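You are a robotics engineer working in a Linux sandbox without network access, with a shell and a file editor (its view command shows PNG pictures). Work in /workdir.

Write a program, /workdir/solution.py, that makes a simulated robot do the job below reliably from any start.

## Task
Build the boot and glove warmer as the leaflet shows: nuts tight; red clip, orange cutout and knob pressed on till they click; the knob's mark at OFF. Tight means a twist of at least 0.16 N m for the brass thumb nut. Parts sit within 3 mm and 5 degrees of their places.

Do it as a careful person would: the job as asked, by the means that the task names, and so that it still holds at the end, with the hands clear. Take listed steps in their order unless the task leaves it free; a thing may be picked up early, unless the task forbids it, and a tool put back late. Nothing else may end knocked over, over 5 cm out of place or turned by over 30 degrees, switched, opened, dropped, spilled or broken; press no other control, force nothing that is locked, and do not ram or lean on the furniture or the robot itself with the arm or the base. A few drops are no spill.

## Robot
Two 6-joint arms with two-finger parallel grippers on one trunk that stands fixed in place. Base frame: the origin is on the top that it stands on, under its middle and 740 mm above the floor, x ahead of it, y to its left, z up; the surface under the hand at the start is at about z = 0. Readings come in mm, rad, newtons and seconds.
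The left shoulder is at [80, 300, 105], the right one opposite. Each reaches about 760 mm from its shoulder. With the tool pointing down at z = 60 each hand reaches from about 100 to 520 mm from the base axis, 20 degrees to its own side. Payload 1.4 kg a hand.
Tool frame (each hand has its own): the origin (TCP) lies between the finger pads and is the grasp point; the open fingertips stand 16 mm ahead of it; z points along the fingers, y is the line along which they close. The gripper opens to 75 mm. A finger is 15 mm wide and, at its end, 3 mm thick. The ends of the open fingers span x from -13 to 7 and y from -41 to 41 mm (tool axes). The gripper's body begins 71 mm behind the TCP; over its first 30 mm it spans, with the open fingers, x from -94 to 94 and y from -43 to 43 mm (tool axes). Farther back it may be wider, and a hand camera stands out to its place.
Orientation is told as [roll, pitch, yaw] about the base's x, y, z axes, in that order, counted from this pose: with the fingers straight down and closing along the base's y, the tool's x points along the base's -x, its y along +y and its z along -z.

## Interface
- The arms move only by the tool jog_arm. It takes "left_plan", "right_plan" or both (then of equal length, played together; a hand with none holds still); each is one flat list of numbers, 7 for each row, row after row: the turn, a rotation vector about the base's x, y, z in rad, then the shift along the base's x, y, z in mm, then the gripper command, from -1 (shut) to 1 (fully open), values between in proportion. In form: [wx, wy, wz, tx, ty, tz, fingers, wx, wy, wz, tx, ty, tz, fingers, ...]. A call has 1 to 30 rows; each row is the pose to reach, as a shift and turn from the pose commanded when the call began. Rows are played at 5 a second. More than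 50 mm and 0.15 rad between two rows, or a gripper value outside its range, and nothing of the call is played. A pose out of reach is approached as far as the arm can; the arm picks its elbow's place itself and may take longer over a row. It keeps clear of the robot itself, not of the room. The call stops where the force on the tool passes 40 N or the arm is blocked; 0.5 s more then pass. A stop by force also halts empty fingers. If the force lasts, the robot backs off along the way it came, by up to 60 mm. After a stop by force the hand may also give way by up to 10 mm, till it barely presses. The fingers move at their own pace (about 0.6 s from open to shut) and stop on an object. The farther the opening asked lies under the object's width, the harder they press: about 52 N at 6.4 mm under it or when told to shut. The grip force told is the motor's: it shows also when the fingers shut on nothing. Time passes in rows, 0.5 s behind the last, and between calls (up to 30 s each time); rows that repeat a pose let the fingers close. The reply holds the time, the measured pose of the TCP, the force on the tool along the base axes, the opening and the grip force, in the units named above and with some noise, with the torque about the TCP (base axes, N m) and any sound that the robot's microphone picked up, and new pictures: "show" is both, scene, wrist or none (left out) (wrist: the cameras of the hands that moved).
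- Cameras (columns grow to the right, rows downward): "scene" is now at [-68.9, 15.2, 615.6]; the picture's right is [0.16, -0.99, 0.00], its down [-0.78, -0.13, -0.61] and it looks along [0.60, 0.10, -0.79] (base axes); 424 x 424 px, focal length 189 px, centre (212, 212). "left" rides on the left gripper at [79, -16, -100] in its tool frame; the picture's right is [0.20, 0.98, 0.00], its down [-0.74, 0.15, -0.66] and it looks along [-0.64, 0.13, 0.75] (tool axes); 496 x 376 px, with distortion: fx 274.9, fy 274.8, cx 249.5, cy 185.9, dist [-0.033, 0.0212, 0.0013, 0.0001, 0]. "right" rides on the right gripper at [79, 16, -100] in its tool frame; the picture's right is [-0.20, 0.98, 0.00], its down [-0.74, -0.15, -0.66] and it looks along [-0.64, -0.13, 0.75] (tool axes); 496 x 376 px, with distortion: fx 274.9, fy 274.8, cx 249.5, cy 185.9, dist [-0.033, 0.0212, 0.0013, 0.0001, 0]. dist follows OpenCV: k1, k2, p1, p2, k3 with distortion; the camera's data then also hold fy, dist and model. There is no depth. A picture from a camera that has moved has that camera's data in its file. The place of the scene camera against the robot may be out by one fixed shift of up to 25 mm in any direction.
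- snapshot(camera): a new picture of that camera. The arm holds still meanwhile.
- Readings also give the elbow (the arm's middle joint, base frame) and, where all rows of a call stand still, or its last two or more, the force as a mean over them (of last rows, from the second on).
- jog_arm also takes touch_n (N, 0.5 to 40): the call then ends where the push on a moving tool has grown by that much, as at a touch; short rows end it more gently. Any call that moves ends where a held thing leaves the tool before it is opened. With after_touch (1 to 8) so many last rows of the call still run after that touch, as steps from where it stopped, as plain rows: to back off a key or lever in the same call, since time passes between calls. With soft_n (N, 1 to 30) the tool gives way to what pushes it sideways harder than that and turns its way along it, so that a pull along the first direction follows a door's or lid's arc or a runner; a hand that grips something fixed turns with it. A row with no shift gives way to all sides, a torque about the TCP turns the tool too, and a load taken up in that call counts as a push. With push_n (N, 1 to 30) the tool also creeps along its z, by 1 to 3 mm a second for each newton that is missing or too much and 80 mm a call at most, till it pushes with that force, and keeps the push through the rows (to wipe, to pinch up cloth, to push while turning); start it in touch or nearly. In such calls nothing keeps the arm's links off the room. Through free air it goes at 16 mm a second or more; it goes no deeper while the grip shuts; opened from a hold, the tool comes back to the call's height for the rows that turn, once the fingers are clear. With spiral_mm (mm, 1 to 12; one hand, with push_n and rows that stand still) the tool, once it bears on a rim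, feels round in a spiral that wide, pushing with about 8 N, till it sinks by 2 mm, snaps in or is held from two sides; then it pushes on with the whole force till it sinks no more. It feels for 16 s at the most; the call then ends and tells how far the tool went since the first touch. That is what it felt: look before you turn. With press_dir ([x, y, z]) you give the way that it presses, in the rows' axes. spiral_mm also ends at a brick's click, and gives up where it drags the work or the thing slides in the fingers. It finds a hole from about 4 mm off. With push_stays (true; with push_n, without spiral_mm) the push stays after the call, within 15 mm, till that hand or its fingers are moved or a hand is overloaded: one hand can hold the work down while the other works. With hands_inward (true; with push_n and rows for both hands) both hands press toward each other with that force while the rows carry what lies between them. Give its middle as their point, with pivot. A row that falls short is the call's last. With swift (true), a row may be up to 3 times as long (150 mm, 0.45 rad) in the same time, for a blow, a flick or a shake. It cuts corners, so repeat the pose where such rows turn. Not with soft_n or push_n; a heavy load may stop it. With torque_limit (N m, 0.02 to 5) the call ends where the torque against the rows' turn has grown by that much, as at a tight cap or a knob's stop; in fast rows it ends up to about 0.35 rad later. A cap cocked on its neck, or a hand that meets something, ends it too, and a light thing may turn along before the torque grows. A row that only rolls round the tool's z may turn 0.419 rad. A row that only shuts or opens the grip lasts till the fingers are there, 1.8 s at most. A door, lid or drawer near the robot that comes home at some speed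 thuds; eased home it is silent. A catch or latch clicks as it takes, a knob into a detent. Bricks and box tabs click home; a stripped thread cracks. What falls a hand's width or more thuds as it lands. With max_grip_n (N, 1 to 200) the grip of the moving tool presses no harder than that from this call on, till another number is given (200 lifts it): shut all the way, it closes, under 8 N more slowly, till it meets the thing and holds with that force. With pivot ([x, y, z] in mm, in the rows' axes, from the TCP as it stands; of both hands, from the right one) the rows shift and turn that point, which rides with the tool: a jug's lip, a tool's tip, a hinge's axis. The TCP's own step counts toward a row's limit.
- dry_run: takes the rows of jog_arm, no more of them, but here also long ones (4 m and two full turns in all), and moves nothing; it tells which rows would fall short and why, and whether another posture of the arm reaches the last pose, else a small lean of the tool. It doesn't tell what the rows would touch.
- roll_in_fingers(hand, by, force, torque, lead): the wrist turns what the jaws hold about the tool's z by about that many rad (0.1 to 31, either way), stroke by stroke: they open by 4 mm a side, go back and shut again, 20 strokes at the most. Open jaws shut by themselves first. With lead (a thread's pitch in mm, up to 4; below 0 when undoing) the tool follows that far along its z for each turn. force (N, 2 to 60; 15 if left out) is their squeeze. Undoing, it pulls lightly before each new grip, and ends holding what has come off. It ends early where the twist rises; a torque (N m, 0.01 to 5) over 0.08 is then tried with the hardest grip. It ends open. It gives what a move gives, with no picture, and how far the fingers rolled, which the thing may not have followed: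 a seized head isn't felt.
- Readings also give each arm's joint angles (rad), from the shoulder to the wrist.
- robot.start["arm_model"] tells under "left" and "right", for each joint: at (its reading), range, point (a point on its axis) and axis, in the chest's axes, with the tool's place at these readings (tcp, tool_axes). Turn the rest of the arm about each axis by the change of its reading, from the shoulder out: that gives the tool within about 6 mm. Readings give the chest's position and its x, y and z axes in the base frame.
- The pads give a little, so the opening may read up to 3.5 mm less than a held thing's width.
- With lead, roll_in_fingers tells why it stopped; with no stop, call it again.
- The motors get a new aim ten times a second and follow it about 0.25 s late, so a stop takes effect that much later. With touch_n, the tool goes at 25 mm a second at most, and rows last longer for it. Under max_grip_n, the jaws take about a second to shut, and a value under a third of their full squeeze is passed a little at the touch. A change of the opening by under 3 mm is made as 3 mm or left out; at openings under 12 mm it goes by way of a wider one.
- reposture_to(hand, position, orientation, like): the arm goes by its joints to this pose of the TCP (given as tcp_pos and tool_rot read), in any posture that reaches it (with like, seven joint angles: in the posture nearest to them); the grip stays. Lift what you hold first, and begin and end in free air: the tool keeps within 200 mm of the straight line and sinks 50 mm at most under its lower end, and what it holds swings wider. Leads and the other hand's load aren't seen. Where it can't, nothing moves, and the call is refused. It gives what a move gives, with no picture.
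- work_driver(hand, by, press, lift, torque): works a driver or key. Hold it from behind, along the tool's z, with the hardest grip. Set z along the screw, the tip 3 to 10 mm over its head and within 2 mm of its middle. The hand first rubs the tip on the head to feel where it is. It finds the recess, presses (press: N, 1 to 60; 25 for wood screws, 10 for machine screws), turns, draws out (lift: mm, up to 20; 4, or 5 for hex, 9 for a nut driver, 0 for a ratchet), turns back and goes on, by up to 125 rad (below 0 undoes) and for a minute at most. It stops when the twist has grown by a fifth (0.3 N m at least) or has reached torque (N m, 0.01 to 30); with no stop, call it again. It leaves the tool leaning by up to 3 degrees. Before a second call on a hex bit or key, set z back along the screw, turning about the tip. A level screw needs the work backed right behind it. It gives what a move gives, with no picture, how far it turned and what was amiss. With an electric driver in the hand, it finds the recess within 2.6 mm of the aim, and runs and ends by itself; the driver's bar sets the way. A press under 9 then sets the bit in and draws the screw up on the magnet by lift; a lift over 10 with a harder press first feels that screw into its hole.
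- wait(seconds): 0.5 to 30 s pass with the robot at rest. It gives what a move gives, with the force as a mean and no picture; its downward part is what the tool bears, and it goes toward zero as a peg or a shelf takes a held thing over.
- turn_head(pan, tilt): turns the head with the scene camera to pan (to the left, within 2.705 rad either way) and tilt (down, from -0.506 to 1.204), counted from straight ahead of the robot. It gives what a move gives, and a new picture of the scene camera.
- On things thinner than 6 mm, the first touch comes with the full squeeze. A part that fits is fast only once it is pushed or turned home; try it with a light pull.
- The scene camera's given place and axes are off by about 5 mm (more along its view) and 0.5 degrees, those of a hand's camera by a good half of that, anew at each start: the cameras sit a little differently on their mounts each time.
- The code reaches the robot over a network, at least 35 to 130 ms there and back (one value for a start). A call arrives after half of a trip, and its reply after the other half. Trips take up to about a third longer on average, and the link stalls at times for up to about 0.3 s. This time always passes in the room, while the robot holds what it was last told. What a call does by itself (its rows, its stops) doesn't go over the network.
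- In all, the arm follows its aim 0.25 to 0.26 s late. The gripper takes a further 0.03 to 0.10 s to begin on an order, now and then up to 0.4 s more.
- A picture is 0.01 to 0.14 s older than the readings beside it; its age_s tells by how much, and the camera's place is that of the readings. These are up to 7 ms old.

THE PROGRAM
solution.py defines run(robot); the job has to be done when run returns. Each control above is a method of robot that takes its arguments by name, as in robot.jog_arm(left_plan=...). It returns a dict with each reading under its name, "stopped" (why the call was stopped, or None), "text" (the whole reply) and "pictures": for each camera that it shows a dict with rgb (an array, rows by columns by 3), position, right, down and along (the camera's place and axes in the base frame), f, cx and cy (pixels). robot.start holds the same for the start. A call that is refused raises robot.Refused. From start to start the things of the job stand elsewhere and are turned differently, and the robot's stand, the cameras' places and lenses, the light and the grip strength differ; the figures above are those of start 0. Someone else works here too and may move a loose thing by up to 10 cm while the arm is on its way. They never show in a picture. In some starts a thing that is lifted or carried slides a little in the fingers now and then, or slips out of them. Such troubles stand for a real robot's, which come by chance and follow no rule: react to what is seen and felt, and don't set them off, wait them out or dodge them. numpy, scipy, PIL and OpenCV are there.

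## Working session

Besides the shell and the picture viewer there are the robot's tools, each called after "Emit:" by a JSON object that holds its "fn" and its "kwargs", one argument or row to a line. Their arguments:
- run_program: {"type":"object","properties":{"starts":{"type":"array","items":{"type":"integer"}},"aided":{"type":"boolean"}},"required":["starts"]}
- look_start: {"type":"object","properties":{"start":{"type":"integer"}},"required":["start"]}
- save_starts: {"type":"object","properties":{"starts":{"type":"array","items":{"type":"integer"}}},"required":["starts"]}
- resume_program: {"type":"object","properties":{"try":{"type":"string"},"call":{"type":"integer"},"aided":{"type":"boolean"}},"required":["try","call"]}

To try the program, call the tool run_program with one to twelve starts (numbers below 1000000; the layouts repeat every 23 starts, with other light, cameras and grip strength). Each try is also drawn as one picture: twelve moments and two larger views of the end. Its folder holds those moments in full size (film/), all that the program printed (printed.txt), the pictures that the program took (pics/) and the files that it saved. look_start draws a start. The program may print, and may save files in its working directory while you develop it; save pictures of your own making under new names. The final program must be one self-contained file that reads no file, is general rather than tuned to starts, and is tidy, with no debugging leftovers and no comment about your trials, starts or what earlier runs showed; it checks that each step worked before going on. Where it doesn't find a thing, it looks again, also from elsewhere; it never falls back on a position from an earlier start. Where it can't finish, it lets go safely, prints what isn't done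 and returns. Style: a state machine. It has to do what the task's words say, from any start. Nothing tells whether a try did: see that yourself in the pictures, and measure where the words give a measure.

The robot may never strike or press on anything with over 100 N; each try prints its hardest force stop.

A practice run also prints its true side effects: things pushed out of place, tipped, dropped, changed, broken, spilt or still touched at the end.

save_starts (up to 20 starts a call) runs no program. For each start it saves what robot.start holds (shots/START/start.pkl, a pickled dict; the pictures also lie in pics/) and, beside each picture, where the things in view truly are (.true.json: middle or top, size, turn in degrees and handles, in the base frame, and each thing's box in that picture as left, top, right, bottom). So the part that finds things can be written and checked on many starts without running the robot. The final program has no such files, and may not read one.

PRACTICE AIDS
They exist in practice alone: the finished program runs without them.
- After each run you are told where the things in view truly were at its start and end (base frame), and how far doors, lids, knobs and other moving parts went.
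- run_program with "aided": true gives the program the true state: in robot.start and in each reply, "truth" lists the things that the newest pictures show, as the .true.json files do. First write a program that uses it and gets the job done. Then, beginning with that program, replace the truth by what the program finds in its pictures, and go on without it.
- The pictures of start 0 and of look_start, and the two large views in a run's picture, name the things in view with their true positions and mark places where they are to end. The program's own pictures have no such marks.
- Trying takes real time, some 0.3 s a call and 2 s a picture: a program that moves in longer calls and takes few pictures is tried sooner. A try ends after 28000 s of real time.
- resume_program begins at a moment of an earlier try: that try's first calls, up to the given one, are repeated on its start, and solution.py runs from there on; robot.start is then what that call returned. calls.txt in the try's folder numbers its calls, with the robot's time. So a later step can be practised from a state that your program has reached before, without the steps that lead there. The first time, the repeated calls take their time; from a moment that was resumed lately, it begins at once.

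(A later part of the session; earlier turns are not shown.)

```bash
cd /workdir && cat src/a_head.py src/a_hue.py src/b_solid.py src/c_models.py
```

```text
"""Builds the boot and glove warmer with two arms.

Units are mm, rad, N and s. A pose is a 4 x 4 matrix; most helpers also take stacks of them.
"""
import itertools
from collections import Counter
from dataclasses import dataclass, field
from functools import cache, cached_property, lru_cache

import cv2
import numpy as np
from scipy.sparse.csgraph import dijkstra
from scipy.spatial import ConvexHull
from scipy.spatial.transform import Rotation

X, Y, Z = np.eye(3)
HERE = np.eye(4)
rad = np.radians


# ---------------------------------------------------------------- poses

def norm(v):
    return np.linalg.norm(v, axis=-1)


def unit(v):
    return v / np.maximum(norm(v), 1e-9)[..., None]


def turn(rotvec):
    """Rotation matrices of rotation vectors."""
    rotvec = np.array(rotvec, float)
    return Rotation.from_rotvec(rotvec.reshape(-1, 3)).as_matrix().reshape(rotvec.shape + (3,))


def about(axis, angle):
    return turn(np.multiply.outer(angle, axis))


def rotvec_of(rot):
    return Rotation.from_matrix(np.array(rot).reshape(-1, 3, 3)).as_rotvec().reshape(rot.shape[:-1])


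def pose(place=(0, 0, 0), rot=np.eye(3)):
    place = np.asarray(place, float)
    out = np.zeros(np.broadcast_shapes(place.shape[:-1], rot.shape[:-2]) + (4, 4))
    out[..., :3, :3], out[..., :3, 3], out[..., 3, 3] = rot, place, 1
    return out


def at(T):
    return T[..., :3, 3]


def axes(T):
    return T[..., :3, :3]


def inv(T):
    back = np.swapaxes(axes(T), -1, -2)
    return pose(-(back @ at(T)[..., None])[..., 0], back)


def carry(T, points):
    """Points (n, 3) of a frame, in the frame that holds its pose."""
    return np.asarray(points, float) @ np.swapaxes(axes(T), -1, -2) + at(T)[..., None, :]


def shifted(T, shift):
    return pose(at(T) + shift, axes(T))


def nudged(T, step):
    """The pose turned about its own origin by step[:3] and shifted by step[3:], in the outer axes."""
    return pose(at(T) + step[..., 3:], turn(step[..., :3]) @ axes(T))


def gap(A, B):
    """The step that nudges A into B."""
    return np.concatenate([rotvec_of(axes(B) @ np.swapaxes(axes(A), -1, -2)), at(B) - at(A)], -1)


def aligning(a, b):
    """The smallest rotation that takes direction a to direction b."""
    axis = np.cross(a, b)
    return about(unit(axis), np.arctan2(norm(axis), a @ b))


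def heading(v):
    return np.arctan2(v[..., 1], v[..., 0])


def wrap(angle):
    return (angle + np.pi) % (2 * np.pi) - np.pi


# ---------------------------------------------------------------- arm kinematics

HANDS = ("left", "right")
SIDE = {"left": 1, "right": -1}
DOWN = np.diag([-1.0, 1.0, -1.0])
SHOULDER = np.array([20.0, 0, 105])
UPPER_ARM = np.array([0, 0, 264.0])
FOREARM = np.array([245.0, 0, 60])
WRIST = np.array([0, 0, -74.0])
HAND = np.array([-44.0, 0, -166.3])
JOINT_MIN = np.array([-2.5, -1.45, 0.34, -1.53, -1.45, -2.04])
JOINT_MAX = np.array([2.5, 2.0, 2.95, 1.53, 1.45, 2.04])


def base_of(hand):
    return np.array([60.0, 300 * SIDE[hand], 0])


def linkage(hand, q):
    """Tool pose, a point on each joint's axis and the axes. Joints count alike on both arms."""
    q = np.asarray(q, float)
    swing = about(Z, q[..., 0])
    upper = swing @ about(Y, q[..., 1])
    fore = upper @ about(Y, q[..., 2] - np.pi / 2)
    wrist = fore @ about(Y, q[..., 3] - np.pi / 2)
    yawed = wrist @ about(X, q[..., 4])
    rolled = yawed @ about(Z, q[..., 5])
    root = np.broadcast_to(base_of(hand), q.shape[:-1] + (3,))
    shoulder = root + swing @ SHOULDER
    elbow = shoulder + upper @ UPPER_ARM
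    bend = elbow + fore @ FOREARM
    centre = bend + wrist @ WRIST
    points = np.stack([root, shoulder, elbow, bend, centre, centre], -2)
    dirs = np.stack([swing @ Z, swing @ Y, swing @ Y, swing @ Y, wrist @ X, yawed @ Z], -2)
    return pose(centre + rolled @ HAND, rolled @ DOWN), points, dirs


def forward(hand, q):
    return linkage(hand, q)[0]


def jacobian(hand, q, point=None):
    """Turn and shift of a point that rides on the tool (default: the TCP), for each joint."""
    tool, points, dirs = linkage(hand, q)
    point = at(tool) if point is None else point
    return np.swapaxes(np.concatenate([dirs, np.cross(dirs, point[..., None, :] - points)], -1), -1, -2)


def inverse(hand, T):
    """Joint angles for tool poses; the elbow's angle is 0 where a pose is out of reach."""
    rolled = axes(T) @ DOWN
    centre = at(T) - rolled @ HAND - base_of(hand)
    swing = heading(centre)
    rest = about(Z, -swing) @ rolled
    pitch = np.arctan2(rest[..., 0, 2], rest[..., 2, 2])
    out = norm(centre[..., :2]) - WRIST[2] * np.sin(pitch) - SHOULDER[0]
    up = centre[..., 2] - WRIST[2] * np.cos(pitch) - SHOULDER[2]
    a, b = norm(UPPER_ARM), norm(FOREARM)
    cosine = (out ** 2 + up ** 2 - a * a - b * b) / (2 * a * b)
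    bent = np.arccos(np.clip(cosine, -1, 1))
    shoulder = np.arctan2(out, up) - np.arctan2(b * np.sin(bent), a + b * np.cos(bent))
    elbow = bent + np.arctan2(FOREARM[2], FOREARM[0])
    return np.stack([swing, shoulder, np.where(cosine < 1, elbow, 0), wrap(pitch + np.pi - shoulder - elbow),
                     -np.arcsin(np.clip(rest[..., 1, 2], -1, 1)), np.arctan2(rest[..., 1, 0], rest[..., 1, 1])], -1)


def weight_torque(hand, q):
    """The torque (N m) that the arm's own weight puts on each joint."""
    tool, points, dirs = linkage(hand, q)
    middles = (points[..., 1:4, :] + points[..., 2:5, :]) / 2
    masses = np.concatenate([middles, carry(tool, [[-44, 0, -131], [-25, 0, -85]])], -2)
    weights = np.array([1.47, 0.98, 0.47, 0.4, 0.75]) * 9.81e-3 * (np.arange(1, 6) >= np.arange(6)[:, None])
    levers = np.einsum("jm,...mk->...jk", weights, masses) - weights.sum(1)[:, None] * points
    return (np.cross(levers, -Z) * dirs).sum(-1)


# ---------------------------------------------------------------- colours

# Each colour, lit and shaded: mean and spread of its brightness, redness and warmth (logs, against the table's wood).
PAINTS = {
    "wood": [(0, 0, 0, 0.1, 0.03, 0.035), (-0.3, 0.03, 0.02, 0.15, 0.04, 0.05)],
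    "board": [(-0.61, 0.2, -0.05, 0.13, 0.035, 0.035), (-0.95, 0.2, -0.04, 0.2, 0.05, 0.06)],
    "white": [(0.2, -0.1, -0.16, 0.15, 0.03, 0.03), (-0.25, -0.06, -0.14, 0.25, 0.04, 0.04)],
    "black": [(-0.75, -0.16, -0.25, 0.18, 0.07, 0.06), (-1.4, -0.02, -0.15, 0.28, 0.12, 0.09)],
    "blue": [(-0.45, -0.55, -0.7, 0.2, 0.14, 0.09), (-1.1, -0.55, -0.72, 0.3, 0.17, 0.13)],
    "yellow": [(-0.3, 0.07, 0.9, 0.18, 0.04, 0.25), (-0.85, 0.13, 1.1, 0.25, 0.06, 0.3)],
    "orange": [(-0.22, 0.38, 0.4, 0.15, 0.06, 0.15), (-0.75, 0.55, 0.75, 0.25, 0.08, 0.2)],
    "red": [(-0.5, 0.65, -0.2, 0.2, 0.18, 0.07), (-1.3, 0.95, -0.12, 0.3, 0.25, 0.1)],
    "green": [(-0.35, -0.6, 0.27, 0.15, 0.15, 0.08), (-0.85, -0.48, 0.33, 0.25, 0.2, 0.14)],
    "copper": [(-0.4, 0.19, 0.07, 0.13, 0.05, 0.04), (-1.1, 0.34, 0.23, 0.2, 0.06, 0.09),
               (-0.3, 0.13, -0.04, 0.1, 0.025, 0.03)],
    "brass": [(-0.36, -0.05, 0.28, 0.28, 0.1, 0.08), (-1.1, 0.26, 0.55, 0.35, 0.12, 0.22)]}
COLOURS = [*PAINTS, "silver", "any"]
TONES = np.array([[1 / 3, 1, 0], [1 / 3, -1, 1], [1 / 3, 0, -1]], np.float32)
WOOD_TONE = np.array([5.2, 0.09, 0.16])


def agreement():
    """How much a pixel speaks for a surface: by the colours of the surface, the pixel and what lies behind.

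    A pixel that what lies behind explains just as well is left out (NaN).
    """
    index = COLOURS.index
    table = np.eye(len(COLOURS)) * 1.3 - 0.3
    table[index("any")] = 0.6
    table[:, :2] = -1
    for surface, pixels, worth in (
            ("white", ["black"], 0), ("black", ["white", "board"], -0.2), ("copper", ["board", "wood"], -0.4),
            ("brass", ["copper", "yellow"], 0.4), ("yellow", ["brass"], 0.4), ("green", ["brass", "white"], 0.3),
            ("blue", ["black"], 0), ("silver", ["white", "black", "copper"], 0.8), ("silver", ["board", "wood"], -0.3),
            ("silver", ["orange"], -1)):
        table[index(surface), [index(pixel) for pixel in pixels]] = worth
    table = np.repeat(table[..., None], len(COLOURS), 2)
    for behind in range(2, len(COLOURS)):
        explained = (table[behind, :, 0] >= 0) & (np.arange(len(COLOURS)) >= 2)
        table[:, explained, behind] = np.nan
    table[:, :, index("any")] = np.nan
    return table


AGREEMENT = agreement()


# ---------------------------------------------------------------- solid models

class Box:
    """A box along the axes of its solid, with rounded edges."""

    def __init__(self, xs, ys, zs, colour="any", fillet=0.0, drawn=True, solid=True):
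        self.lo, self.hi = np.sort(np.array([xs, ys, zs], float)).T
        self.colour, self.fillet, self.drawn, self.solid = colour, fillet, drawn, solid

    def distance(self, points):
        d = np.abs(points - (self.lo + self.hi) / 2) - (self.hi - self.lo) / 2
        return norm(np.maximum(d, 0)) + np.minimum(d.max(-1), 0)

    def entry(self, start, ray, inset=0.0):
        """How far along its ray each start enters the box; infinite where it misses."""
        inset = np.minimum(inset, (self.hi - self.lo) / 2)
        a, b = (self.lo + inset - start) / ray, (self.hi - inset - start) / ray
        near = np.maximum(np.minimum(a, b).max(-1), 0)
        return np.where(near < np.maximum(a, b).min(-1), near, np.inf)

    def rims(self, spacing):
        """Points on the edges, with the normals of the two faces that meet there."""
        size = self.hi - self.lo
        for k in np.flatnonzero(size > 4):
            count = max(1, int((size[k] - 3) / spacing))
            along = self.lo[k] + 1.5 + (size[k] - 3) * (np.arange(count) + 0.5) / count
            i, j = (k + 1) % 3, (k + 2) % 3
            for u, v in itertools.product((-1, 1), repeat=2):
                points = np.tile(np.where(u * np.eye(3)[i] + v * np.eye(3)[j] > 0, self.hi, self.lo), (count, 1))
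                points[:, k] = along
                yield points, u * np.eye(3)[i], v * np.eye(3)[j], self.fillet

    def flanks(self, eye, spacing):
        return ()

    def skin(self, spacing):
        """Points spread over the faces, their normals and the area of each."""
        size = self.hi - self.lo
        for k, side in itertools.product(range(3), (0, 1)):
            counts = np.where(np.arange(3) == k, 1, np.ceil(size / spacing)).astype(int)
            shares = (np.indices(counts).reshape(3, -1).T + 0.5) / counts
            shares[:, k] = side
            yield self.lo + shares * size, (2 * side - 1) * np.eye(3)[k], size.prod() / size[k] / len(shares)


class Tube:
    """An upright cylinder, hollow if it has a bore. Its top may be rounded more than its foot."""

    def __init__(self, radius, zs, colour="any", bore=0.0, xy=(0, 0), fillet=0.0, dome=None, drawn=True, solid=True):
        self.radius, self.bore, self.xy = radius, bore, np.array(xy, float)
        self.lo, self.hi = np.r_[self.xy - radius, zs[0]], np.r_[self.xy + radius, zs[1]]
        self.colour, self.fillet, self.drawn, self.solid = colour, fillet, drawn, solid
        self.dome = fillet if dome is None else dome

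    def distance(self, points):
        r = norm(points[..., :2] - self.xy)
        across = np.maximum(r - self.radius, self.bore - r if self.bore else -np.inf)
        along = np.maximum(self.lo[2] - points[..., 2], points[..., 2] - self.hi[2])
        return np.hypot(np.maximum(across, 0), np.maximum(along, 0)) + np.minimum(np.maximum(across, along), 0)

    def entry(self, start, ray, inset=0.0):
        offset, flat = start[..., :2] - self.xy, ray[..., :2]
        square = (flat ** 2).sum(-1)
        nearest = -(offset * flat).sum(-1) / square

        def chord(radius):
            half = np.sqrt(np.maximum(nearest ** 2 - ((offset ** 2).sum(-1) - radius ** 2) / square, 0))
            return nearest - half, nearest + half

        top = self.hi[2] - inset - (0.75 * self.dome if self.dome > 3 else 0)
        a, b = (self.lo[2] + inset - start[..., 2]) / ray[..., 2], (top - start[..., 2]) / ray[..., 2]
        first, last = chord(self.radius - inset)
        near, far = np.maximum(np.maximum(np.minimum(a, b), first), 0), np.minimum(np.maximum(a, b), last)
        if self.bore:
            first, last = chord(self.bore + inset)
            near = np.where((near >= first) & (near < last), last, near)
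        return np.where(near < far, near, np.inf)

    def rims(self, spacing):
        for radius, outward in ((self.radius, 1), (self.bore, -1)):
            if radius:
                count = 4 * max(3, int(np.pi / 2 * radius / spacing))
                radial = about(Z, (np.arange(count) + 0.5) * 2 * np.pi / count) @ X
                for z, up in ((self.lo[2], -Z), (self.hi[2], Z)):
                    fillet = 0 if outward < 0 else self.dome if up[2] > 0 else self.fillet
                    yield np.r_[self.xy, z] + radius * radial, outward * radial, up, fillet

    def flanks(self, eye, spacing):
        """Points and normals on the two straight outlines, as seen from the eye."""
        toward = eye[:2] - self.xy
        low, high = self.lo[2] + self.fillet, self.hi[2] - self.dome
        count = max(1, round((high - low) / spacing))
        for side in (-1, 1):
            normal = about(Z, heading(toward) + side * np.arccos(min(1, self.radius / norm(toward)))) @ X
            heights = low + (high - low) * (np.arange(count) + 0.5) / count
            yield np.r_[self.xy, 0] + self.radius * normal + np.outer(heights, Z), np.tile(normal, (count, 1))

    def skin(self, spacing):
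        """Points spread over the outside, their normals and the area of each."""
        def spread(low, high):
            marks = np.linspace(low, high, int(np.ceil((high - low) / spacing)) + 1)
            return list(zip((marks[1:] + marks[:-1]) / 2, np.diff(marks)))

        dome = self.dome if self.dome > 3 else 0
        low, high = self.lo[2], self.hi[2]
        profile = [(self.radius, z, 1, 0, width) for z, width in spread(low, high - dome)]
        profile += [(r, low, 0, -1, width) for r, width in spread(self.bore, self.radius)]
        profile += [(r, high, 0, 1, width) for r, width in spread(self.bore, self.radius - dome)]
        for arc, width in spread(0, dome * np.pi / 2):
            out, up = np.cos(arc / dome), np.sin(arc / dome)
            profile.append((self.radius - dome * (1 - out), high - dome * (1 - up), out, up, width))
        for r, z, out, up, width in profile:
            arcs, lengths = np.transpose(spread(0, 2 * np.pi * r))
            radial = about(Z, arcs / r) @ X
            yield np.r_[self.xy, z] + r * radial, out * radial + up * Z, width * lengths[0]


class Solid:
    """A rigid union of boxes and tubes. A piece that isn't solid is a marking or a hole on another."""

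    def __init__(self, *pieces, spacing=2.5):
        self.pieces, self.spacing = pieces, spacing
        self.bulk = [piece for piece in pieces if piece.solid]
        self.lo = np.min([piece.lo for piece in pieces], 0)
        self.hi = np.max([piece.hi for piece in pieces], 0)
        self.corners = np.array(list(itertools.product(*zip(self.lo, self.hi))))
< truncated lines 347-395 >
...fillet)][~flush])
        return np.vstack(rows)

    def edges(self, eye):
        """Points, tangents and outward normals of the edges that show from the eye."""
        points, n1, n2, fillet = np.split(self.rims, [3, 6, 9], 1)
        core = points - fillet * (n1 + n2)
        sight = unit(eye - core)
        a, b = (n1 * sight).sum(1, keepdims=True), (n2 * sight).sum(1, keepdims=True)
        outline = a * b < 0
        normals = unit(np.where(outline, np.abs(b) * n1 + np.abs(a) * n2, n1 + n2))
        tangents = np.where(outline & (fillet > 3), np.cross(normals, sight), np.cross(n1, n2))
        keep = (outline | (a > 0) & (fillet < 3))[:, 0]
        found = [((core + fillet * normals)[keep], tangents[keep], normals[keep])]
        for piece in self.bulk:
            for points, normals in piece.flanks(eye, self.spacing) if piece.drawn else ():
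                found.append((points, np.tile(Z, (len(points), 1)), normals))
        points, tangents, normals = (np.vstack(column) for column in zip(*found))
        seen = ~self.hides(points + 0.05 * normals, eye)
        return points[seen], tangents[seen], normals[seen]


class Hull:
    """The convex hull of some points. It only hides things and gets in their way."""
    colour, fillet, drawn, solid = "any", 0.0, False, True

    def __init__(self, points):
        self.points = np.array(points, float)
        self.lo, self.hi = self.points.min(0), self.points.max(0)
        self.planes = np.unique(ConvexHull(self.points).equations.round(6), axis=0)

    def distance(self, points):
        return (points @ self.planes[:, :3].T + self.planes[:, 3]).max(-1)

    def entry(self, start, ray, inset=0.0):
        rate = ray @ self.planes[:, :3].T
        crossing = -(start @ self.planes[:, :3].T + self.planes[:, 3] + inset) / rate
        near = np.maximum(np.where(rate < 0, crossing, 0).max(-1), 0)
        return np.where(near < np.where(rate > 0, crossing, np.inf).min(-1), near, np.inf)


class Balls:
    """Balls that get in the way of things."""
    solid = True

    def __init__(self, centres, radii):
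        self.centres, self.radii = centres, radii
        self.lo, self.hi = (centres - radii[:, None]).min(0), (centres + radii[:, None]).max(0)

    def distance(self, points):
        return (norm(points[..., None, :] - self.centres) - self.radii).min(-1)


# ---------------------------------------------------------------- the fixtures, in the frame of the case's middle

BOARD_TOP = 6.0
FLOOR, RIM, CONSOLE_TOP, GUIDE_TOP, STUD_TOP = 12.0, 66.0, 36.0, 28.0, 88.0
SPINDLE, SOCKET, SHAFT = (0, 62), (54, 5), (-110, 0)
STUDS = ((0, 108), (0, -108))
HEATER_SLOT, DUST_SLOT, CHARCOAL_SLOT = (5, 12.6), (-36, 6.6), (-72, 8.6)
TABLE = np.array([[-410, -605], [380, 605]])


def case_solid():
    pieces = [Box((-130, -80), (-65, 65), (BOARD_TOP, CONSOLE_TOP), "white", fillet=1.0),
              Box((-127, -82), (-60, 60), (CONSOLE_TOP - 0.01, CONSOLE_TOP), "black", solid=False),
              Box((-76, 76), (-126, 126), (BOARD_TOP, FLOOR), "silver", drawn=False),
              Tube(14, (FLOOR, 22), xy=SPINDLE), Tube(3, (22, 56), xy=SPINDLE),
              Tube(11.5, (FLOOR, 22), bore=8.5, xy=SOCKET), Tube(3, (CONSOLE_TOP, 46), xy=SHAFT)]
    for s in (-1, 1):
        pieces += [Box((76 * s, 80 * s), (-120, 120), (BOARD_TOP, RIM), "white", fillet=1.0),
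                   Box((-70, 70), (126 * s, 130 * s), (BOARD_TOP, RIM), "white", fillet=1.0)]
        pieces += [Tube(10, (BOARD_TOP, RIM), "white", xy=(70 * s, 120 * t), drawn=False) for t in (-1, 1)]
        for y, half in (HEATER_SLOT, DUST_SLOT, CHARCOAL_SLOT):
            pieces.append(Box((28.6 * s, 31.6 * s), (y - half - 3, y + half + 3), (FLOOR, GUIDE_TOP), "white"))
            pieces += [Box((12.4 * s, 28.6 * s), (y + half * t, y + (half + 3) * t), (FLOOR, GUIDE_TOP), "white")
                       for t in (-1, 1)]
    for stud in STUDS:
        pieces += [Tube(7, (FLOOR, RIM), xy=stud), Tube(4, (RIM, STUD_TOP), xy=stud)]
    return Solid(*pieces, spacing=3.0)


CASE = case_solid()
BULK = Solid(Box((-80, 80), (-130, 130), (0, RIM)))
BOARD = Solid(Box((-155, 155), (-425, 425), (0, BOARD_TOP), "board"), spacing=8.0)
PEGS = Solid(*[Tube(radius, (BOARD_TOP, 22), "black", xy=(120, y), fillet=1.0)
               for y, radius in ((180, 9.3), (250, 9.3), (320, 12.3), (390, 12.3))])

# The leaflet leans back on its stand; its frame lies under the middle of its lower edge.
LEANING = pose((0, 0, 6), about(Y, rad(30)))
SHEET = Solid(Box((0, 3), (-210, 210), (0, 297), "white"), spacing=10.0)
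LEAFLET = Solid(Hull([(x, y, z) for y in (-213, 213) for x, z in ((-5, 0), (-3, 8), (147, 267), (190, 0))]))
LEAFLET_PLACE = pose((174, 0, 0))

# The head's post and the arms' feet, in the base frame.
TRUNK = Solid(Tube(48, (0, 30)), Box((-110, 25), (-30, 30), (0, 700)),
              *[piece for side in (-1, 1) for piece in (Box((22, 96), (198 * side, 402 * side), (0, 22)),
                                                        Tube(58, (0, 140), xy=(60, 300 * side)))])


# ---------------------------------------------------------------- the hand

# A finger in sections: tool z, front and back along tool x, thickness.
FINGER = np.array([[16.5, 6.5, -6, 2.8], [-12, 6.5, -25, 6.6], [-48, 7, -58, 23], [-64, 8.5, -94, 24]])
WIDEST = 75.0


def hand_solid(opening):
    pieces = [Hull(list(itertools.product((8.5, -94), (-62, 62), (-63, -100))))]
    for side, k in itertools.product((-1, 1), range(len(FINGER) - 1)):
        pieces.append(Hull([(x, side * (opening / 2 + y), z) for z, front, back, thick in FINGER[k:k + 2]
                            for x in (front, back) for y in (0, thick)]))
    return Solid(*pieces)


@cache
def hand_balls(hand, opening):
    """Rows of centre and radius that fill the hand, in the tool's frame."""
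    balls = []
    for z in (15, 11, 7, 2, -3, -9, -15, -22, -30, -39, -49, -58):
        front, back, thick = (np.interp(-z, -FINGER[:, 0], column) for column in FINGER.T[1:])
        count = int((front - back - thick) / max(4.5, 0.7 * thick)) + 2
        balls += [(x, side * (opening + thick) / 2, z, thick / 2) for side in (-1, 1)
                  for x in np.linspace(back + thick / 2, front - thick / 2, count)]
    half = max(46, opening / 2 + 24)
    balls += [(x, y, -82, 19) for x in (-76, -54, -32, -10) for y in np.linspace(18 - half, half - 18, 4)]
    balls += [(x, y, z, 4) for x in (-91, 6) for y in np.linspace(3 - half, half - 3, 5) for z in (-67, -97)]
    lens, side = np.array([79, -16 * SIDE[hand], -100]), SIDE[hand]
    sides = np.array([[0.2 * side, 0.98, 0], [-0.74, 0.15 * side, -0.66], [-0.64, 0.13 * side, 0.75]])
    balls += [(*(lens + np.array(corner) @ sides), 9)
              for corner in itertools.product((-15, 0, 15), (-15, 0, 15), (-5, -19))]
    balls += [(-44, 0, -122, 44), (-44, 0, -166, 50), (10, -6 * side, -118, 26), (48, -12 * side, -120, 26)]
    return np.array(balls)


def arm_balls(hand, q, opening, load=None):
    """Centres (..., n, 3) and radii of the balls that fill an arm, its hand and a load (balls in the tool's frame)."""
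    tool, joints, _ = linkage(hand, q)
    riding = hand_balls(hand, round(opening))
    riding = riding if load is None else np.vstack([riding, load])
    shares = np.array([[0.4, 0.6, 0, 0], [0, 1, 0, 0], [0, 0.75, 0.25, 0], [0, 0.5, 0.5, 0], [0, 0.25, 0.75, 0],
                       [0, 0, 1, 0]])
    centres = np.concatenate([shares @ joints[..., 1:5, :], carry(tool, riding[:, :3])], -2)
    return centres, np.r_[[50, 70, 60, 55, 50, 48], riding[:, 3]]


# ---------------------------------------------------------------- the parts, each upright on its own origin

UPRIGHT, UPSIDE_DOWN, ON_ITS_SIDE, ON_ITS_END = np.eye(3), about(X, np.pi), about(X, np.pi / 2), about(Y, np.pi / 2)
ALL_ROUND = about(Z, rad(np.arange(0, 360, 15)))
HALF_TURNS = np.array([np.eye(3), about(Z, np.pi), about(X, np.pi), about(Y, np.pi)])


class Kind:
    """A kind of part: its solid, the turns that leave it alike, the ways it can lie and be held.

    A hold is a direction of closing (a turn about the part's z), a width, heights on the part's axis and depths
    in the fingers. The grasps come as an array of tool poses: one row for each way of holding, with its alike copies.
    """

    def __init__(self, name, solid, alike, rests, holds, pitches=np.arange(-135, 136, 7.5)):
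        self.name, self.solid, self.rests, self.holds, self.pitches = name, solid, rests, holds, pitches
        self.colour = solid.pieces[0].colour
        self.middle = (solid.lo + solid.hi) / 2
        self.size = solid.hi - solid.lo
        self.round = isinstance(solid.pieces[0], Tube)
        self.alike = pose(self.middle - alike @ self.middle, alike)

    @cached_property
    def grasps(self):
        """Tool poses in the part's frame, widths and costs."""
        rows = []
        for yaw, width, heights, depths in self.holds:
            for height, depth, pitch in itertools.product(heights, depths, rad(self.pitches)):
                rot = about(Z, yaw) @ about(Y, pitch) @ DOWN
                tool = pose(height * Z - rot @ (-1.5, 0, depth), rot)
                balls = hand_balls("left", round(width + 8))
                if (self.solid.distance(carry(tool, balls[:, :3])) - balls[:, 3]).min() > 2:
                    rows.append((self.alike @ tool, width, 0.03 * depth + 0.1 * heights.index(height)))
        return tuple(np.array(column) for column in zip(*rows))

    def resting(self, rot, middle, ground):
        """The pose in which the part, turned by rot, lies on the ground with its middle over a point."""
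        if self.round:
            height = (abs(rot[2, 2]) * self.size[2] + np.sqrt(max(0, 1 - rot[2, 2] ** 2)) * self.size[0]) / 2
        else:
            height = np.abs(rot[2]) @ self.size / 2
        return pose(np.r_[middle[:2], ground + height] - rot @ self.middle, rot)

    def middle_of(self, T):
        return carry(T, [self.middle])[..., 0, :]


def block(name, colour, thickness, height, face):
    solid = Solid(Box((-28, 28), (-thickness / 2, thickness / 2), (0, height), colour, fillet=1.0),
                  Box((-24.5, 24.5), (-thickness / 2 - 0.02, thickness / 2 + 0.02), (3.5, height - 3.5), face,
                      drawn=False, solid=False))
    holds = [(0, thickness, [height - 12, height - 6], [6]),
             (np.pi / 2, 56, [height - 12, height / 2], [6, 11, 14, 16])]
    return Kind(name, solid, HALF_TURNS, (UPRIGHT, ON_ITS_SIDE, ON_ITS_END), holds)


def pipe(name, radius, length):
    solid = Solid(Tube(radius, (0, length), "white", bore=radius - 3, fillet=1.0), spacing=3.0)
    holds = [(0, 2 * radius, [length - 14, length - 35, length / 2], [2, 10])]
    return Kind(name, solid, np.concatenate([ALL_ROUND, ALL_ROUND @ UPSIDE_DOWN]), (UPRIGHT, ON_ITS_SIDE), holds)


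def nozzle(name, colour, radius):
    solid = Solid(Tube(radius, (0, 52), colour, fillet=0.5, dome=radius - 1.5),
                  Tube(radius - 3.5, (-0.02, 0), solid=False))
    return Kind(name, solid, ALL_ROUND, (UPRIGHT, ON_ITS_SIDE), [(0, 2 * radius, [27, 18], [2, 9])])


EVERY_WAY = (UPRIGHT, ON_ITS_SIDE, UPSIDE_DOWN)
CUTOUT = Kind("orange cutout", Solid(Tube(8, (0, 30), "orange", fillet=0.5, dome=1.5),
                                     Tube(8.02, (1, 9), "silver", solid=False), spacing=1.5),
              ALL_ROUND, EVERY_WAY, [(0, 16, [22, 26, 15], [8, 11, 13])])
FAN = Kind("fan wheel", Solid(Tube(28, (26.5, 28), "white", bore=20), Tube(28, (0, 1.5), "white"),
                              Tube(8.7, (1.5, 28), "white", bore=3.7), Tube(27, (1.5, 26.5), bore=21, drawn=False)),
           ALL_ROUND, EVERY_WAY, [(0, 56, [16, 21], [6, 11])])
HEATER = block("heater", "copper", 24, 40, "silver")
CLIP = Kind("red clip", Solid(Tube(8, (0, 12), "red", fillet=1.0), Tube(3, (-0.02, 0), "black", solid=False),
                              spacing=1.5),
            ALL_ROUND, EVERY_WAY, [(0, 16, [7, 9], [11, 13])])
DUST_FILTER = block("dust filter", "green", 12, 46, "white")
CHARCOAL_FILTER = block("charcoal filter", "black", 16, 46, "black")
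DECK_TOP = RIM + 6
LONG_SOCKETS, SHORT_SOCKETS = ((42, 52), (42, -52)), ((-42, 52), (-42, -52))
DECK = Kind("deck", Solid(Box((-80, 80), (-130, 130), (0, 6), "black"),
                          Box((-7, 7), (-22, 22), (6, 32), "black", fillet=2.5, drawn=False),
                          *[Tube(20, (6, 26), "blue", bore=16.5, xy=xy, fillet=0.5) for xy in LONG_SOCKETS],
                          *[Tube(17, (6, 26), "yellow", bore=13.5, xy=xy, fillet=0.5) for xy in SHORT_SOCKETS],
                          *[Tube(4.7, (5.99, 6), xy=xy, solid=False) for xy in STUDS], spacing=3.5),
            HALF_TURNS[:1], (UPRIGHT,), [(yaw, 14, [21], [6]) for yaw in (np.pi / 2, -np.pi / 2)],
            np.arange(-45, 46, 7.5))
KNOB = Kind("knob", Solid(Tube(13.8, (0, 19), "white", fillet=0.5), Tube(3, (-0.02, 0), "black", solid=False),
                          Box((1.5, 13), (-1.3, 1.3), (18.99, 19.02), "red", solid=False), spacing=2.0),
            HALF_TURNS[:1], EVERY_WAY, [(yaw, 28, [11], [10]) for yaw in rad(np.arange(0, 360, 15))],
            np.arange(-135, 136, 15))
NUT = Kind("thumb nut", Solid(Tube(14.8, (5, 16), "brass", bore=4.2, fillet=0.5), Tube(10, (0, 5), "brass", bore=4.2),
                              spacing=2.0),
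           ALL_ROUND, EVERY_WAY, [(0, 30, [10], [10, 13])])
SHORT_PIPE, LONG_PIPE = pipe("short pipe", 13, 90), pipe("long pipe", 16, 150)
YELLOW_NOZZLE, BLUE_NOZZLE = nozzle("yellow nozzle", "yellow", 17), nozzle("blue nozzle", "blue", 20)


@dataclass(eq=False)
class Step:
    """A part to fit: its seat in the case's frame, how deep it goes in, the push that takes it home and the kind
    of part that takes it, where that isn't the case."""
    kind: Kind
    seat: np.ndarray
    depth: float
    push: float
    onto: Kind = None


NOZZLE_DEPTH = 20.0
STEPS = [Step(CUTOUT, pose((*SOCKET, FLOOR)), 10, 28),
         Step(FAN, pose((*SPINDLE, 22)), 34, 8),
         Step(HEATER, pose((0, HEATER_SLOT[0], FLOOR)), 16, 8),
         Step(CLIP, pose((*SPINDLE, 50)), 6, 28),
         Step(DUST_FILTER, pose((0, DUST_SLOT[0], FLOOR)), 16, 8),
         Step(CHARCOAL_FILTER, pose((0, CHARCOAL_SLOT[0], FLOOR)), 16, 8),
         Step(DECK, pose((0, 0, RIM)), 22, 5),
         Step(KNOB, pose((*SHAFT, CONSOLE_TOP + 1)), 9, 28),
         *[Step(NUT, pose((*xy, DECK_TOP)), 18, 3) for xy in STUDS],
         *[Step(SHORT_PIPE, pose((*xy, DECK_TOP)), 20, 20, DECK) for xy in SHORT_SOCKETS],
         *[Step(LONG_PIPE, pose((*xy, DECK_TOP)), 20, 20, DECK) for xy in LONG_SOCKETS],
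         *[Step(YELLOW_NOZZLE, pose((*xy, DECK_TOP + 90 - NOZZLE_DEPTH)), NOZZLE_DEPTH, 20, SHORT_PIPE)
           for xy in SHORT_SOCKETS],
         *[Step(BLUE_NOZZLE, pose((*xy, DECK_TOP + 150 - NOZZLE_DEPTH)), NOZZLE_DEPTH, 20, LONG_PIPE)
           for xy in LONG_SOCKETS]]
KIT = Counter(step.kind for step in STEPS)
```

```bash
cd /workdir && cat src/d_view.py
```

```text
# ---------------------------------------------------------------- pictures and edge fitting

def camera_of(picture):
    """The pose of a picture's camera as the robot reads it."""
    u, _, vt = np.linalg.svd(np.array([picture["right"], picture["down"], picture["along"]], float).T)
    return pose(picture["position"], u @ vt)


class View:
    """A picture with the pose of its camera; for a hand's camera also the hand and its joint angles."""

    def __init__(self, picture, camera, hand=None, q=None, drift=None, tool=None, opening=0.0):
        self.rgb, self.camera, self.hand, self.q, self.drift = picture["rgb"], camera, hand, q, drift
        self.focal = np.array([picture["f"], picture.get("fy", picture["f"])], float)
        self.centre = np.array([picture["cx"], picture["cy"]], float)
        self.lens = np.array(picture.get("dist", np.zeros(5)), float)
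        self.size = np.array(self.rgb.shape[1::-1])
        self.opening, self.fingers = opening, None if tool is None else hand_solid(opening)
        self.tool_in_camera = None if tool is None else inv(camera) @ tool
        self.sighting = None

    @property
    def eye(self):
        return at(self.camera)

    @property
    def tool(self):
        return self.camera @ self.tool_in_camera

    def project(self, points):
        """Pixels of points; those behind the camera or far to its side land outside the picture."""
        local = (points - self.eye) @ axes(self.camera)
        flat = local[..., :2] / np.maximum(local[..., 2:], np.maximum(norm(local[..., :2])[..., None] / 3, 1e-3))
        x, y, r2 = flat[..., 0], flat[..., 1], (flat ** 2).sum(-1)
        k1, k2, p1, p2, k3 = self.lens
        skew = np.stack([2 * p1 * x * y + p2 * (r2 + 2 * x * x), p1 * (r2 + 2 * y * y) + 2 * p2 * x * y], -1)
        return (flat * (1 + r2 * (k1 + r2 * (k2 + r2 * k3)))[..., None] + skew) * self.focal + self.centre

    def rays(self, pixels):
        pixels = np.asarray(pixels, float)
        flat = cv2.undistortPoints(((pixels - self.centre) / self.focal).reshape(-1, 1, 2), np.eye(3), self.lens)
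        return unit(np.c_[flat[:, 0], np.ones(len(flat))] @ axes(self.camera).T).reshape(pixels.shape[:-1] + (3,))

    def on_plane(self, pixels, height):
        rays = self.rays(pixels)
        return self.eye + rays * (height - self.eye[2]) / np.minimum(rays[..., 2:], -1e-3)

    def framed(self, pixels, border=3):
        return ((pixels > border) & (pixels < self.size - 1 - border)).all(-1)

    def shows(self, points, others=()):
        """Which points are in the picture and hidden neither by the hand nor by the other (solid, pose) pairs."""
        seen = self.framed(self.project(points))
        for solid, T, slack in [(s, T, 0.1) for s, T in others] + (
                [(self.fingers, self.tool, -1.0)] if self.fingers else []):
            if seen.any():
                back = inv(T)
                seen[seen] = ~solid.hides(carry(back, points[seen]), carry(back, [self.eye])[0], slack)
        return seen

    @property
    def grid(self):
        """The middles of the picture's blocks of 2 x 2 pixels."""
        return 2.0 * np.dstack(np.indices(self.size[::-1] // 2)[::-1]) + 0.5

    @cached_property
    def open_to_view(self):
        """For each block, whether it is well clear of the hand."""
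        back, rays = inv(self.tool), self.rays(self.grid[::2, ::2])
        hidden = self.fingers.hides(carry(back, self.eye + 400 * rays.reshape(-1, 3)), carry(back, [self.eye])[0], -3.0)
        return ~hidden.reshape(rays.shape[:2]).repeat(2, 0).repeat(2, 1)

    @property
    @lru_cache(6)
    def slopes(self):
        smooth = cv2.GaussianBlur(self.rgb.astype(np.float32), (0, 0), 0.6)
        return cv2.Scharr(smooth, -1, 1, 0, scale=1 / 32), cv2.Scharr(smooth, -1, 0, 1, scale=1 / 32)

    @cached_property
    def grain(self):
        """The slope that mere noise has in this picture."""
        return max(0.8, float(np.median(np.sqrt((self.slopes[0][::4, ::4] ** 2).mean(-1)))))

    def edge_maps(self):
        """Blurred edge strength for each of eight directions."""
        maps = []
        for angle in np.arange(8) * np.pi / 8:
            across = np.sqrt(((self.slopes[0] * np.cos(angle) + self.slopes[1] * np.sin(angle)) ** 2).mean(-1))
            along = np.sqrt(((self.slopes[1] * np.cos(angle) - self.slopes[0] * np.sin(angle)) ** 2).mean(-1))
            strength = np.clip((across - along - self.grain) / (4 * self.grain), 0, 1).astype(np.float32)
            maps.append(cv2.GaussianBlur(strength, (0, 0), 2.0) - cv2.GaussianBlur(strength, (0, 0), 9.0))
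        return np.array(maps)

    def edge_samples(self, solid, T, others=()):
        """Points, pixels and picture normals of a solid's visible edges, and each pixel's rate across its edge."""
        points, tangents, _ = solid.edges(carry(inv(T), [self.eye])[0])
        points, tangents = carry(T, points), tangents @ axes(T).T
        seen = self.shows(points, others)
        points, tangents = points[seen], tangents[seen]
        pixels = self.project(points)
        rates = (self.project(points[:, None] + 0.01 * np.eye(3)) - pixels[:, None]) * 100
        along = unit(np.einsum("nk,nkj->nj", tangents, rates))
        normals = np.c_[-along[:, 1], along[:, 0]]
        return points, pixels, normals, np.einsum("nkj,nj->nk", rates, normals)

    def edge_peaks(self, pixels, normals, reach):
        """Offsets and weights of the three strongest edges across each sample."""
        steps = np.arange(-reach - 0.5, reach + 0.6, 0.5)
        grid = (pixels[:, None] + normals[:, None] * steps[:, None]).astype(np.float32)
        slope = sum(cv2.remap(s, grid[..., 0], grid[..., 1], cv2.INTER_CUBIC) * normals[:, k, None, None]
                    for k, s in enumerate(self.slopes))
        slope = np.sqrt((slope ** 2).mean(-1))
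        before, here, after = slope[:, :-2], slope[:, 1:-1], slope[:, 2:]
        peaks = np.where((here > before) & (here >= after), here, 0)
        offsets = steps[1:-1] + 0.25 * (before - after) / np.minimum(before - 2 * here + after, -1e-6)
        best = np.argsort(-peaks, 1)[:, :3]
        peaks, offsets = np.take_along_axis(peaks, best, 1), np.take_along_axis(offsets, best, 1)
        weights = np.clip((peaks / self.grain - 1.5) / 4, 0, 1) * np.sqrt(peaks / np.maximum(peaks[:, :1], 1e-6))
        return np.where(peaks > 0, offsets, 0), weights


@dataclass
class Fit:
    T: np.ndarray
    info: np.ndarray      # what the pictures tell about a nudge of T
    support: float        # share of the edge samples that lie on an edge of the picture
    count: int


def fit_edges(views, solids, T, info, others=(), reaches=(4, 2, 1.5), start=None):
    """Fits the pose of solids that share a frame to the edges in the views.

    T is the expected pose and info the inverse covariance of its nudge. The search begins at start, or at T.
    """
    current = T if start is None else start
    seen, support, count = np.zeros((6, 6)), 0.0, 0
    for reach in reaches:
        rows, offsets, weights = [], [], []
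        for view, solid in itertools.product(views, solids):
            rest = [(other, current) for other in solids if other is not solid]
            points, pixels, normals, rates = view.edge_samples(solid, current, list(others) + rest)
            if len(points):
                offset, weight = view.edge_peaks(pixels, normals, reach)
                rows.append(np.c_[np.cross(points - at(current), rates), rates])
                offsets.append(offset)
                weights.append(weight)
        if not rows:
            return Fit(current, np.zeros((6, 6)), 0.0, 0)
        rows, offsets, weights = np.vstack(rows), np.vstack(offsets), np.vstack(weights)
        step, so_far = np.zeros(6), gap(T, current)
        for spread in np.geomspace(reach / 2, max(0.45, reach / 6), 6):
            misses = offsets - (rows @ step)[:, None]
            likely = weights * np.exp(-0.5 * (misses / spread) ** 2)
            share = likely / (likely.sum(1, keepdims=True) + 0.25)
            seen = rows.T @ (rows * share.sum(1, keepdims=True))
            step = np.linalg.solve(seen + info, rows.T @ (share * offsets).sum(1) - info @ so_far)
        current = nudged(current, step)
        misses = offsets - (rows @ step)[:, None]
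        support, count = float((weights * np.exp(-0.5 * (misses / 0.7) ** 2)).max(1).mean()), len(rows)
    return Fit(current, seen, support, count)


def certainty(turns, shifts, rot=np.eye(3)):
    """Inverse covariance of a nudge from its standard deviations (degrees, mm) along the axes rot."""
    both = np.kron(np.eye(2), rot)
    return both @ np.diag(np.r_[rad(np.broadcast_to(turns, 3)), np.broadcast_to(shifts, 3)] ** -2.0) @ both.T


def lever(arm):
    """Turns a nudge about one point into the same nudge about a point that lies arm further."""
    out = np.eye(6)
    out[3:, :3] = np.cross(np.eye(3), arm).T
    return out


def scan_camera(view, solids, span):
    """Camera poses, turned by up to span pixels, from which the fixtures' edges fall best on the picture's."""
    found = [view.edge_samples(solid, np.eye(4)) for solid in solids]
    pixels, normals = (np.vstack([f[k] for f in found]) for k in (1, 2))
    if len(pixels) < 60:
        return []
    pick = np.linspace(0, len(pixels) - 1, min(len(pixels), 350)).astype(int)
    pixels, bins = pixels[pick], np.round(heading(normals[pick]) * 8 / np.pi).astype(int) % 8
    pans = np.stack(np.meshgrid(*[np.arange(-span, span + 1, 3.0)] * 2), -1).reshape(-1, 2) / view.focal
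    flat = (pixels - view.centre) / view.focal
    ranked, maps = [], view.edge_maps()
    for roll, zoom in itertools.product(rad([-4, -2, 0, 2, 4]), (0.94, 1, 1.06)):
        rots = turn(np.c_[pans[:, 1], -pans[:, 0], np.full(len(pans), roll)])
        local = np.c_[flat.mean(0) + (flat - flat.mean(0)) * zoom, np.ones(len(flat))] @ rots
        spots = np.round(local[..., :2] / local[..., 2:] * view.focal + view.centre).astype(int)
        inside = view.framed(spots, 0)
        spots = np.clip(spots, 0, view.size - 1)
        scores = (maps[bins, spots[..., 1], spots[..., 0]] * inside).mean(1)
        ranked.append((scores.max(), pose(view.eye / zoom, axes(view.camera) @ rots[scores.argmax()])))
    return [camera for _, camera in sorted(ranked, key=lambda entry: -entry[0])[:5]]


# ---------------------------------------------------------------- self-calibration

class Calibration:
    """Where the tools and cameras truly are in the case's frame, learnt from the pictures of the case and board.

    For each arm: the joints' zero errors, their give under the arm's weight, their play, the camera's mount and
    the arm's footing. The last three unknowns are the case's heading and place in the base frame.
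    """
    ARM_MEAN = np.r_[np.zeros(6), [0, 8e-4, 0.001, 0.005, 0.008, 0], [0.0025, 2e-4, 0, 6e-4, 8e-4, 8e-4], np.zeros(6),
                     [0, -0.015, 0, 0, 0, 0]]
    ARM_SPREAD = np.r_[[0.01, 0.01, 0.012, 0.04, 0.03, 0.03], [1e-6, 3e-4, 3e-4, 0.002, 0.002, 1e-6],
                       [7e-4, 3e-4, 3e-4, 5e-4, 5e-4, 5e-4], [0.005] * 3, [2.0] * 3, [0.01, 0.01, 1e-6, 7, 7, 3]]
    UNMODELLED = np.diag(np.r_[rad([0.08] * 3), [0.35] * 3] ** 2)

    def __init__(self, mounts, case):
        self.mounts, self.sightings = mounts, []
        self.prior = np.r_[self.ARM_MEAN, self.ARM_MEAN, heading(axes(case) @ X), at(case)[:2]]
        self.spread = np.r_[self.ARM_SPREAD, self.ARM_SPREAD, 0.03, 20, 20]
        self.values, self.covariance = self.prior.copy(), np.diag(self.spread ** 2)

    def _own(self, hand, values):
        start = 30 * HANDS.index(hand)
        return np.split((self.values if values is None else values)[..., start:start + 30], 5, -1)

    def base(self, values=None):
        """The robot's base frame."""
        values = self.values if values is None else values
        return inv(pose(values[..., -2:] @ np.eye(2, 3), about(Z, values[..., -3])))

    def footing(self, hand, values=None):
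        """The frame in which an arm's kinematics hold."""
        return self.base(values) @ nudged(pose(base_of(hand)), self._own(hand, values)[4]) @ pose(-base_of(hand))

    def bend(self, hand, q, drift=0.0, values=None):
        """What to add to read joint angles to get the true ones; drift is the way that each last moved."""
        zero, give, play = self._own(hand, values)[:3]
        return zero + give * weight_torque(hand, q) - play * drift

    def mount(self, hand, values=None):
        error = self._own(hand, values)[3]
        return self.mounts[hand] @ pose(error[..., 3:], turn(error[..., :3]))

    def tool(self, hand, q, drift=0.0, values=None):
        return self.footing(hand, values) @ forward(hand, q + self.bend(hand, q, drift, values))

    def camera(self, hand, q, drift=0.0, values=None):
        return self.tool(hand, q, drift, values) @ self.mount(hand, values)

    def _rates(self, hand, q, drift):
        """The cameras' poses, and how their nudges follow the unknowns."""
        steps = 1e-3 * self.spread
        seen = self.camera(hand, q, drift, (self.values + np.r_[np.zeros((1, len(steps))), np.diag(steps)])[:, None])
        return seen[0], np.moveaxis(gap(seen[:1], seen[1:]), 0, -1) / steps

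    def doubt(self, view):
        """Covariance of the nudge of the view's camera."""
        rates = self._rates(view.hand, view.q[None], view.drift[None])[1][0]
        return rates @ self.covariance @ rates.T + self.UNMODELLED

    def slack(self, view):
        """By how many pixels things may lie off where the view expects them."""
        doubt = self.doubt(view)
        return view.focal[0] * np.sqrt(np.trace(doubt[:3, :3]) + np.trace(doubt[3:, 3:]) / 300 ** 2)

    def sight(self, view, solids, others=()):
        """Finds the view's camera from solids that lie in the case's frame. Gives a Fit of the camera."""
        expected, slack, to_case = view.camera, self.slack(view), lever(-view.eye)
        info = np.linalg.inv(4 * to_case @ self.doubt(view) @ to_case.T)
        starts = scan_camera(view, solids, min(66, 3 * np.ceil(slack))) if slack > 4 else [expected]
        fits = []
        for start in starts:
            moved = expected @ inv(start)
            fits.append(fit_edges([view], solids, np.eye(4), info, [(s, moved @ T) for s, T in others],
                                  (7, 4, 2.5, 1.5) if slack > 4 else (4, 2, 1.5), moved))
        if not fits:
            return Fit(expected, np.zeros((6, 6)), 0.0, 0)
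        best = max(fits, key=lambda fit: fit.support)
        return Fit(inv(best.T) @ expected, to_case.T @ best.info @ to_case, best.support, best.count)

    def learn(self, view, fit):
        """Adds a sighting and solves for the unknowns again."""
        info = np.linalg.inv(np.linalg.inv(fit.info / 4 + 1e-6 * np.eye(6)) + self.UNMODELLED)
        self.sightings.append((view.hand, view.q, view.drift, fit.T, info))
        for _ in range(2 if len(self.sightings) < 20 else 1):
            normal, pull = np.diag(self.spread ** -2), (self.prior - self.values) / self.spread ** 2
            for hand in HANDS:
                own = [sighting[1:] for sighting in self.sightings if sighting[0] == hand]
                if own:
                    q, drift, seen, info = (np.array(column) for column in zip(*own))
                    expected, rates = self._rates(hand, q, drift)
                    miss = gap(expected, seen)
                    trust = info / (1 + np.einsum("ni,nij,nj->n", miss, info, miss) / 40)[:, None, None] ** 0.5
                    weighted = np.einsum("nik,nij->nkj", rates, trust)
                    normal = normal + np.einsum("nkj,njl->kl", weighted, rates)
                    pull = pull + np.einsum("nkj,nj->k", weighted, miss)
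            self.covariance = np.linalg.inv(normal)
            self.values = self.values + self.covariance @ pull
```

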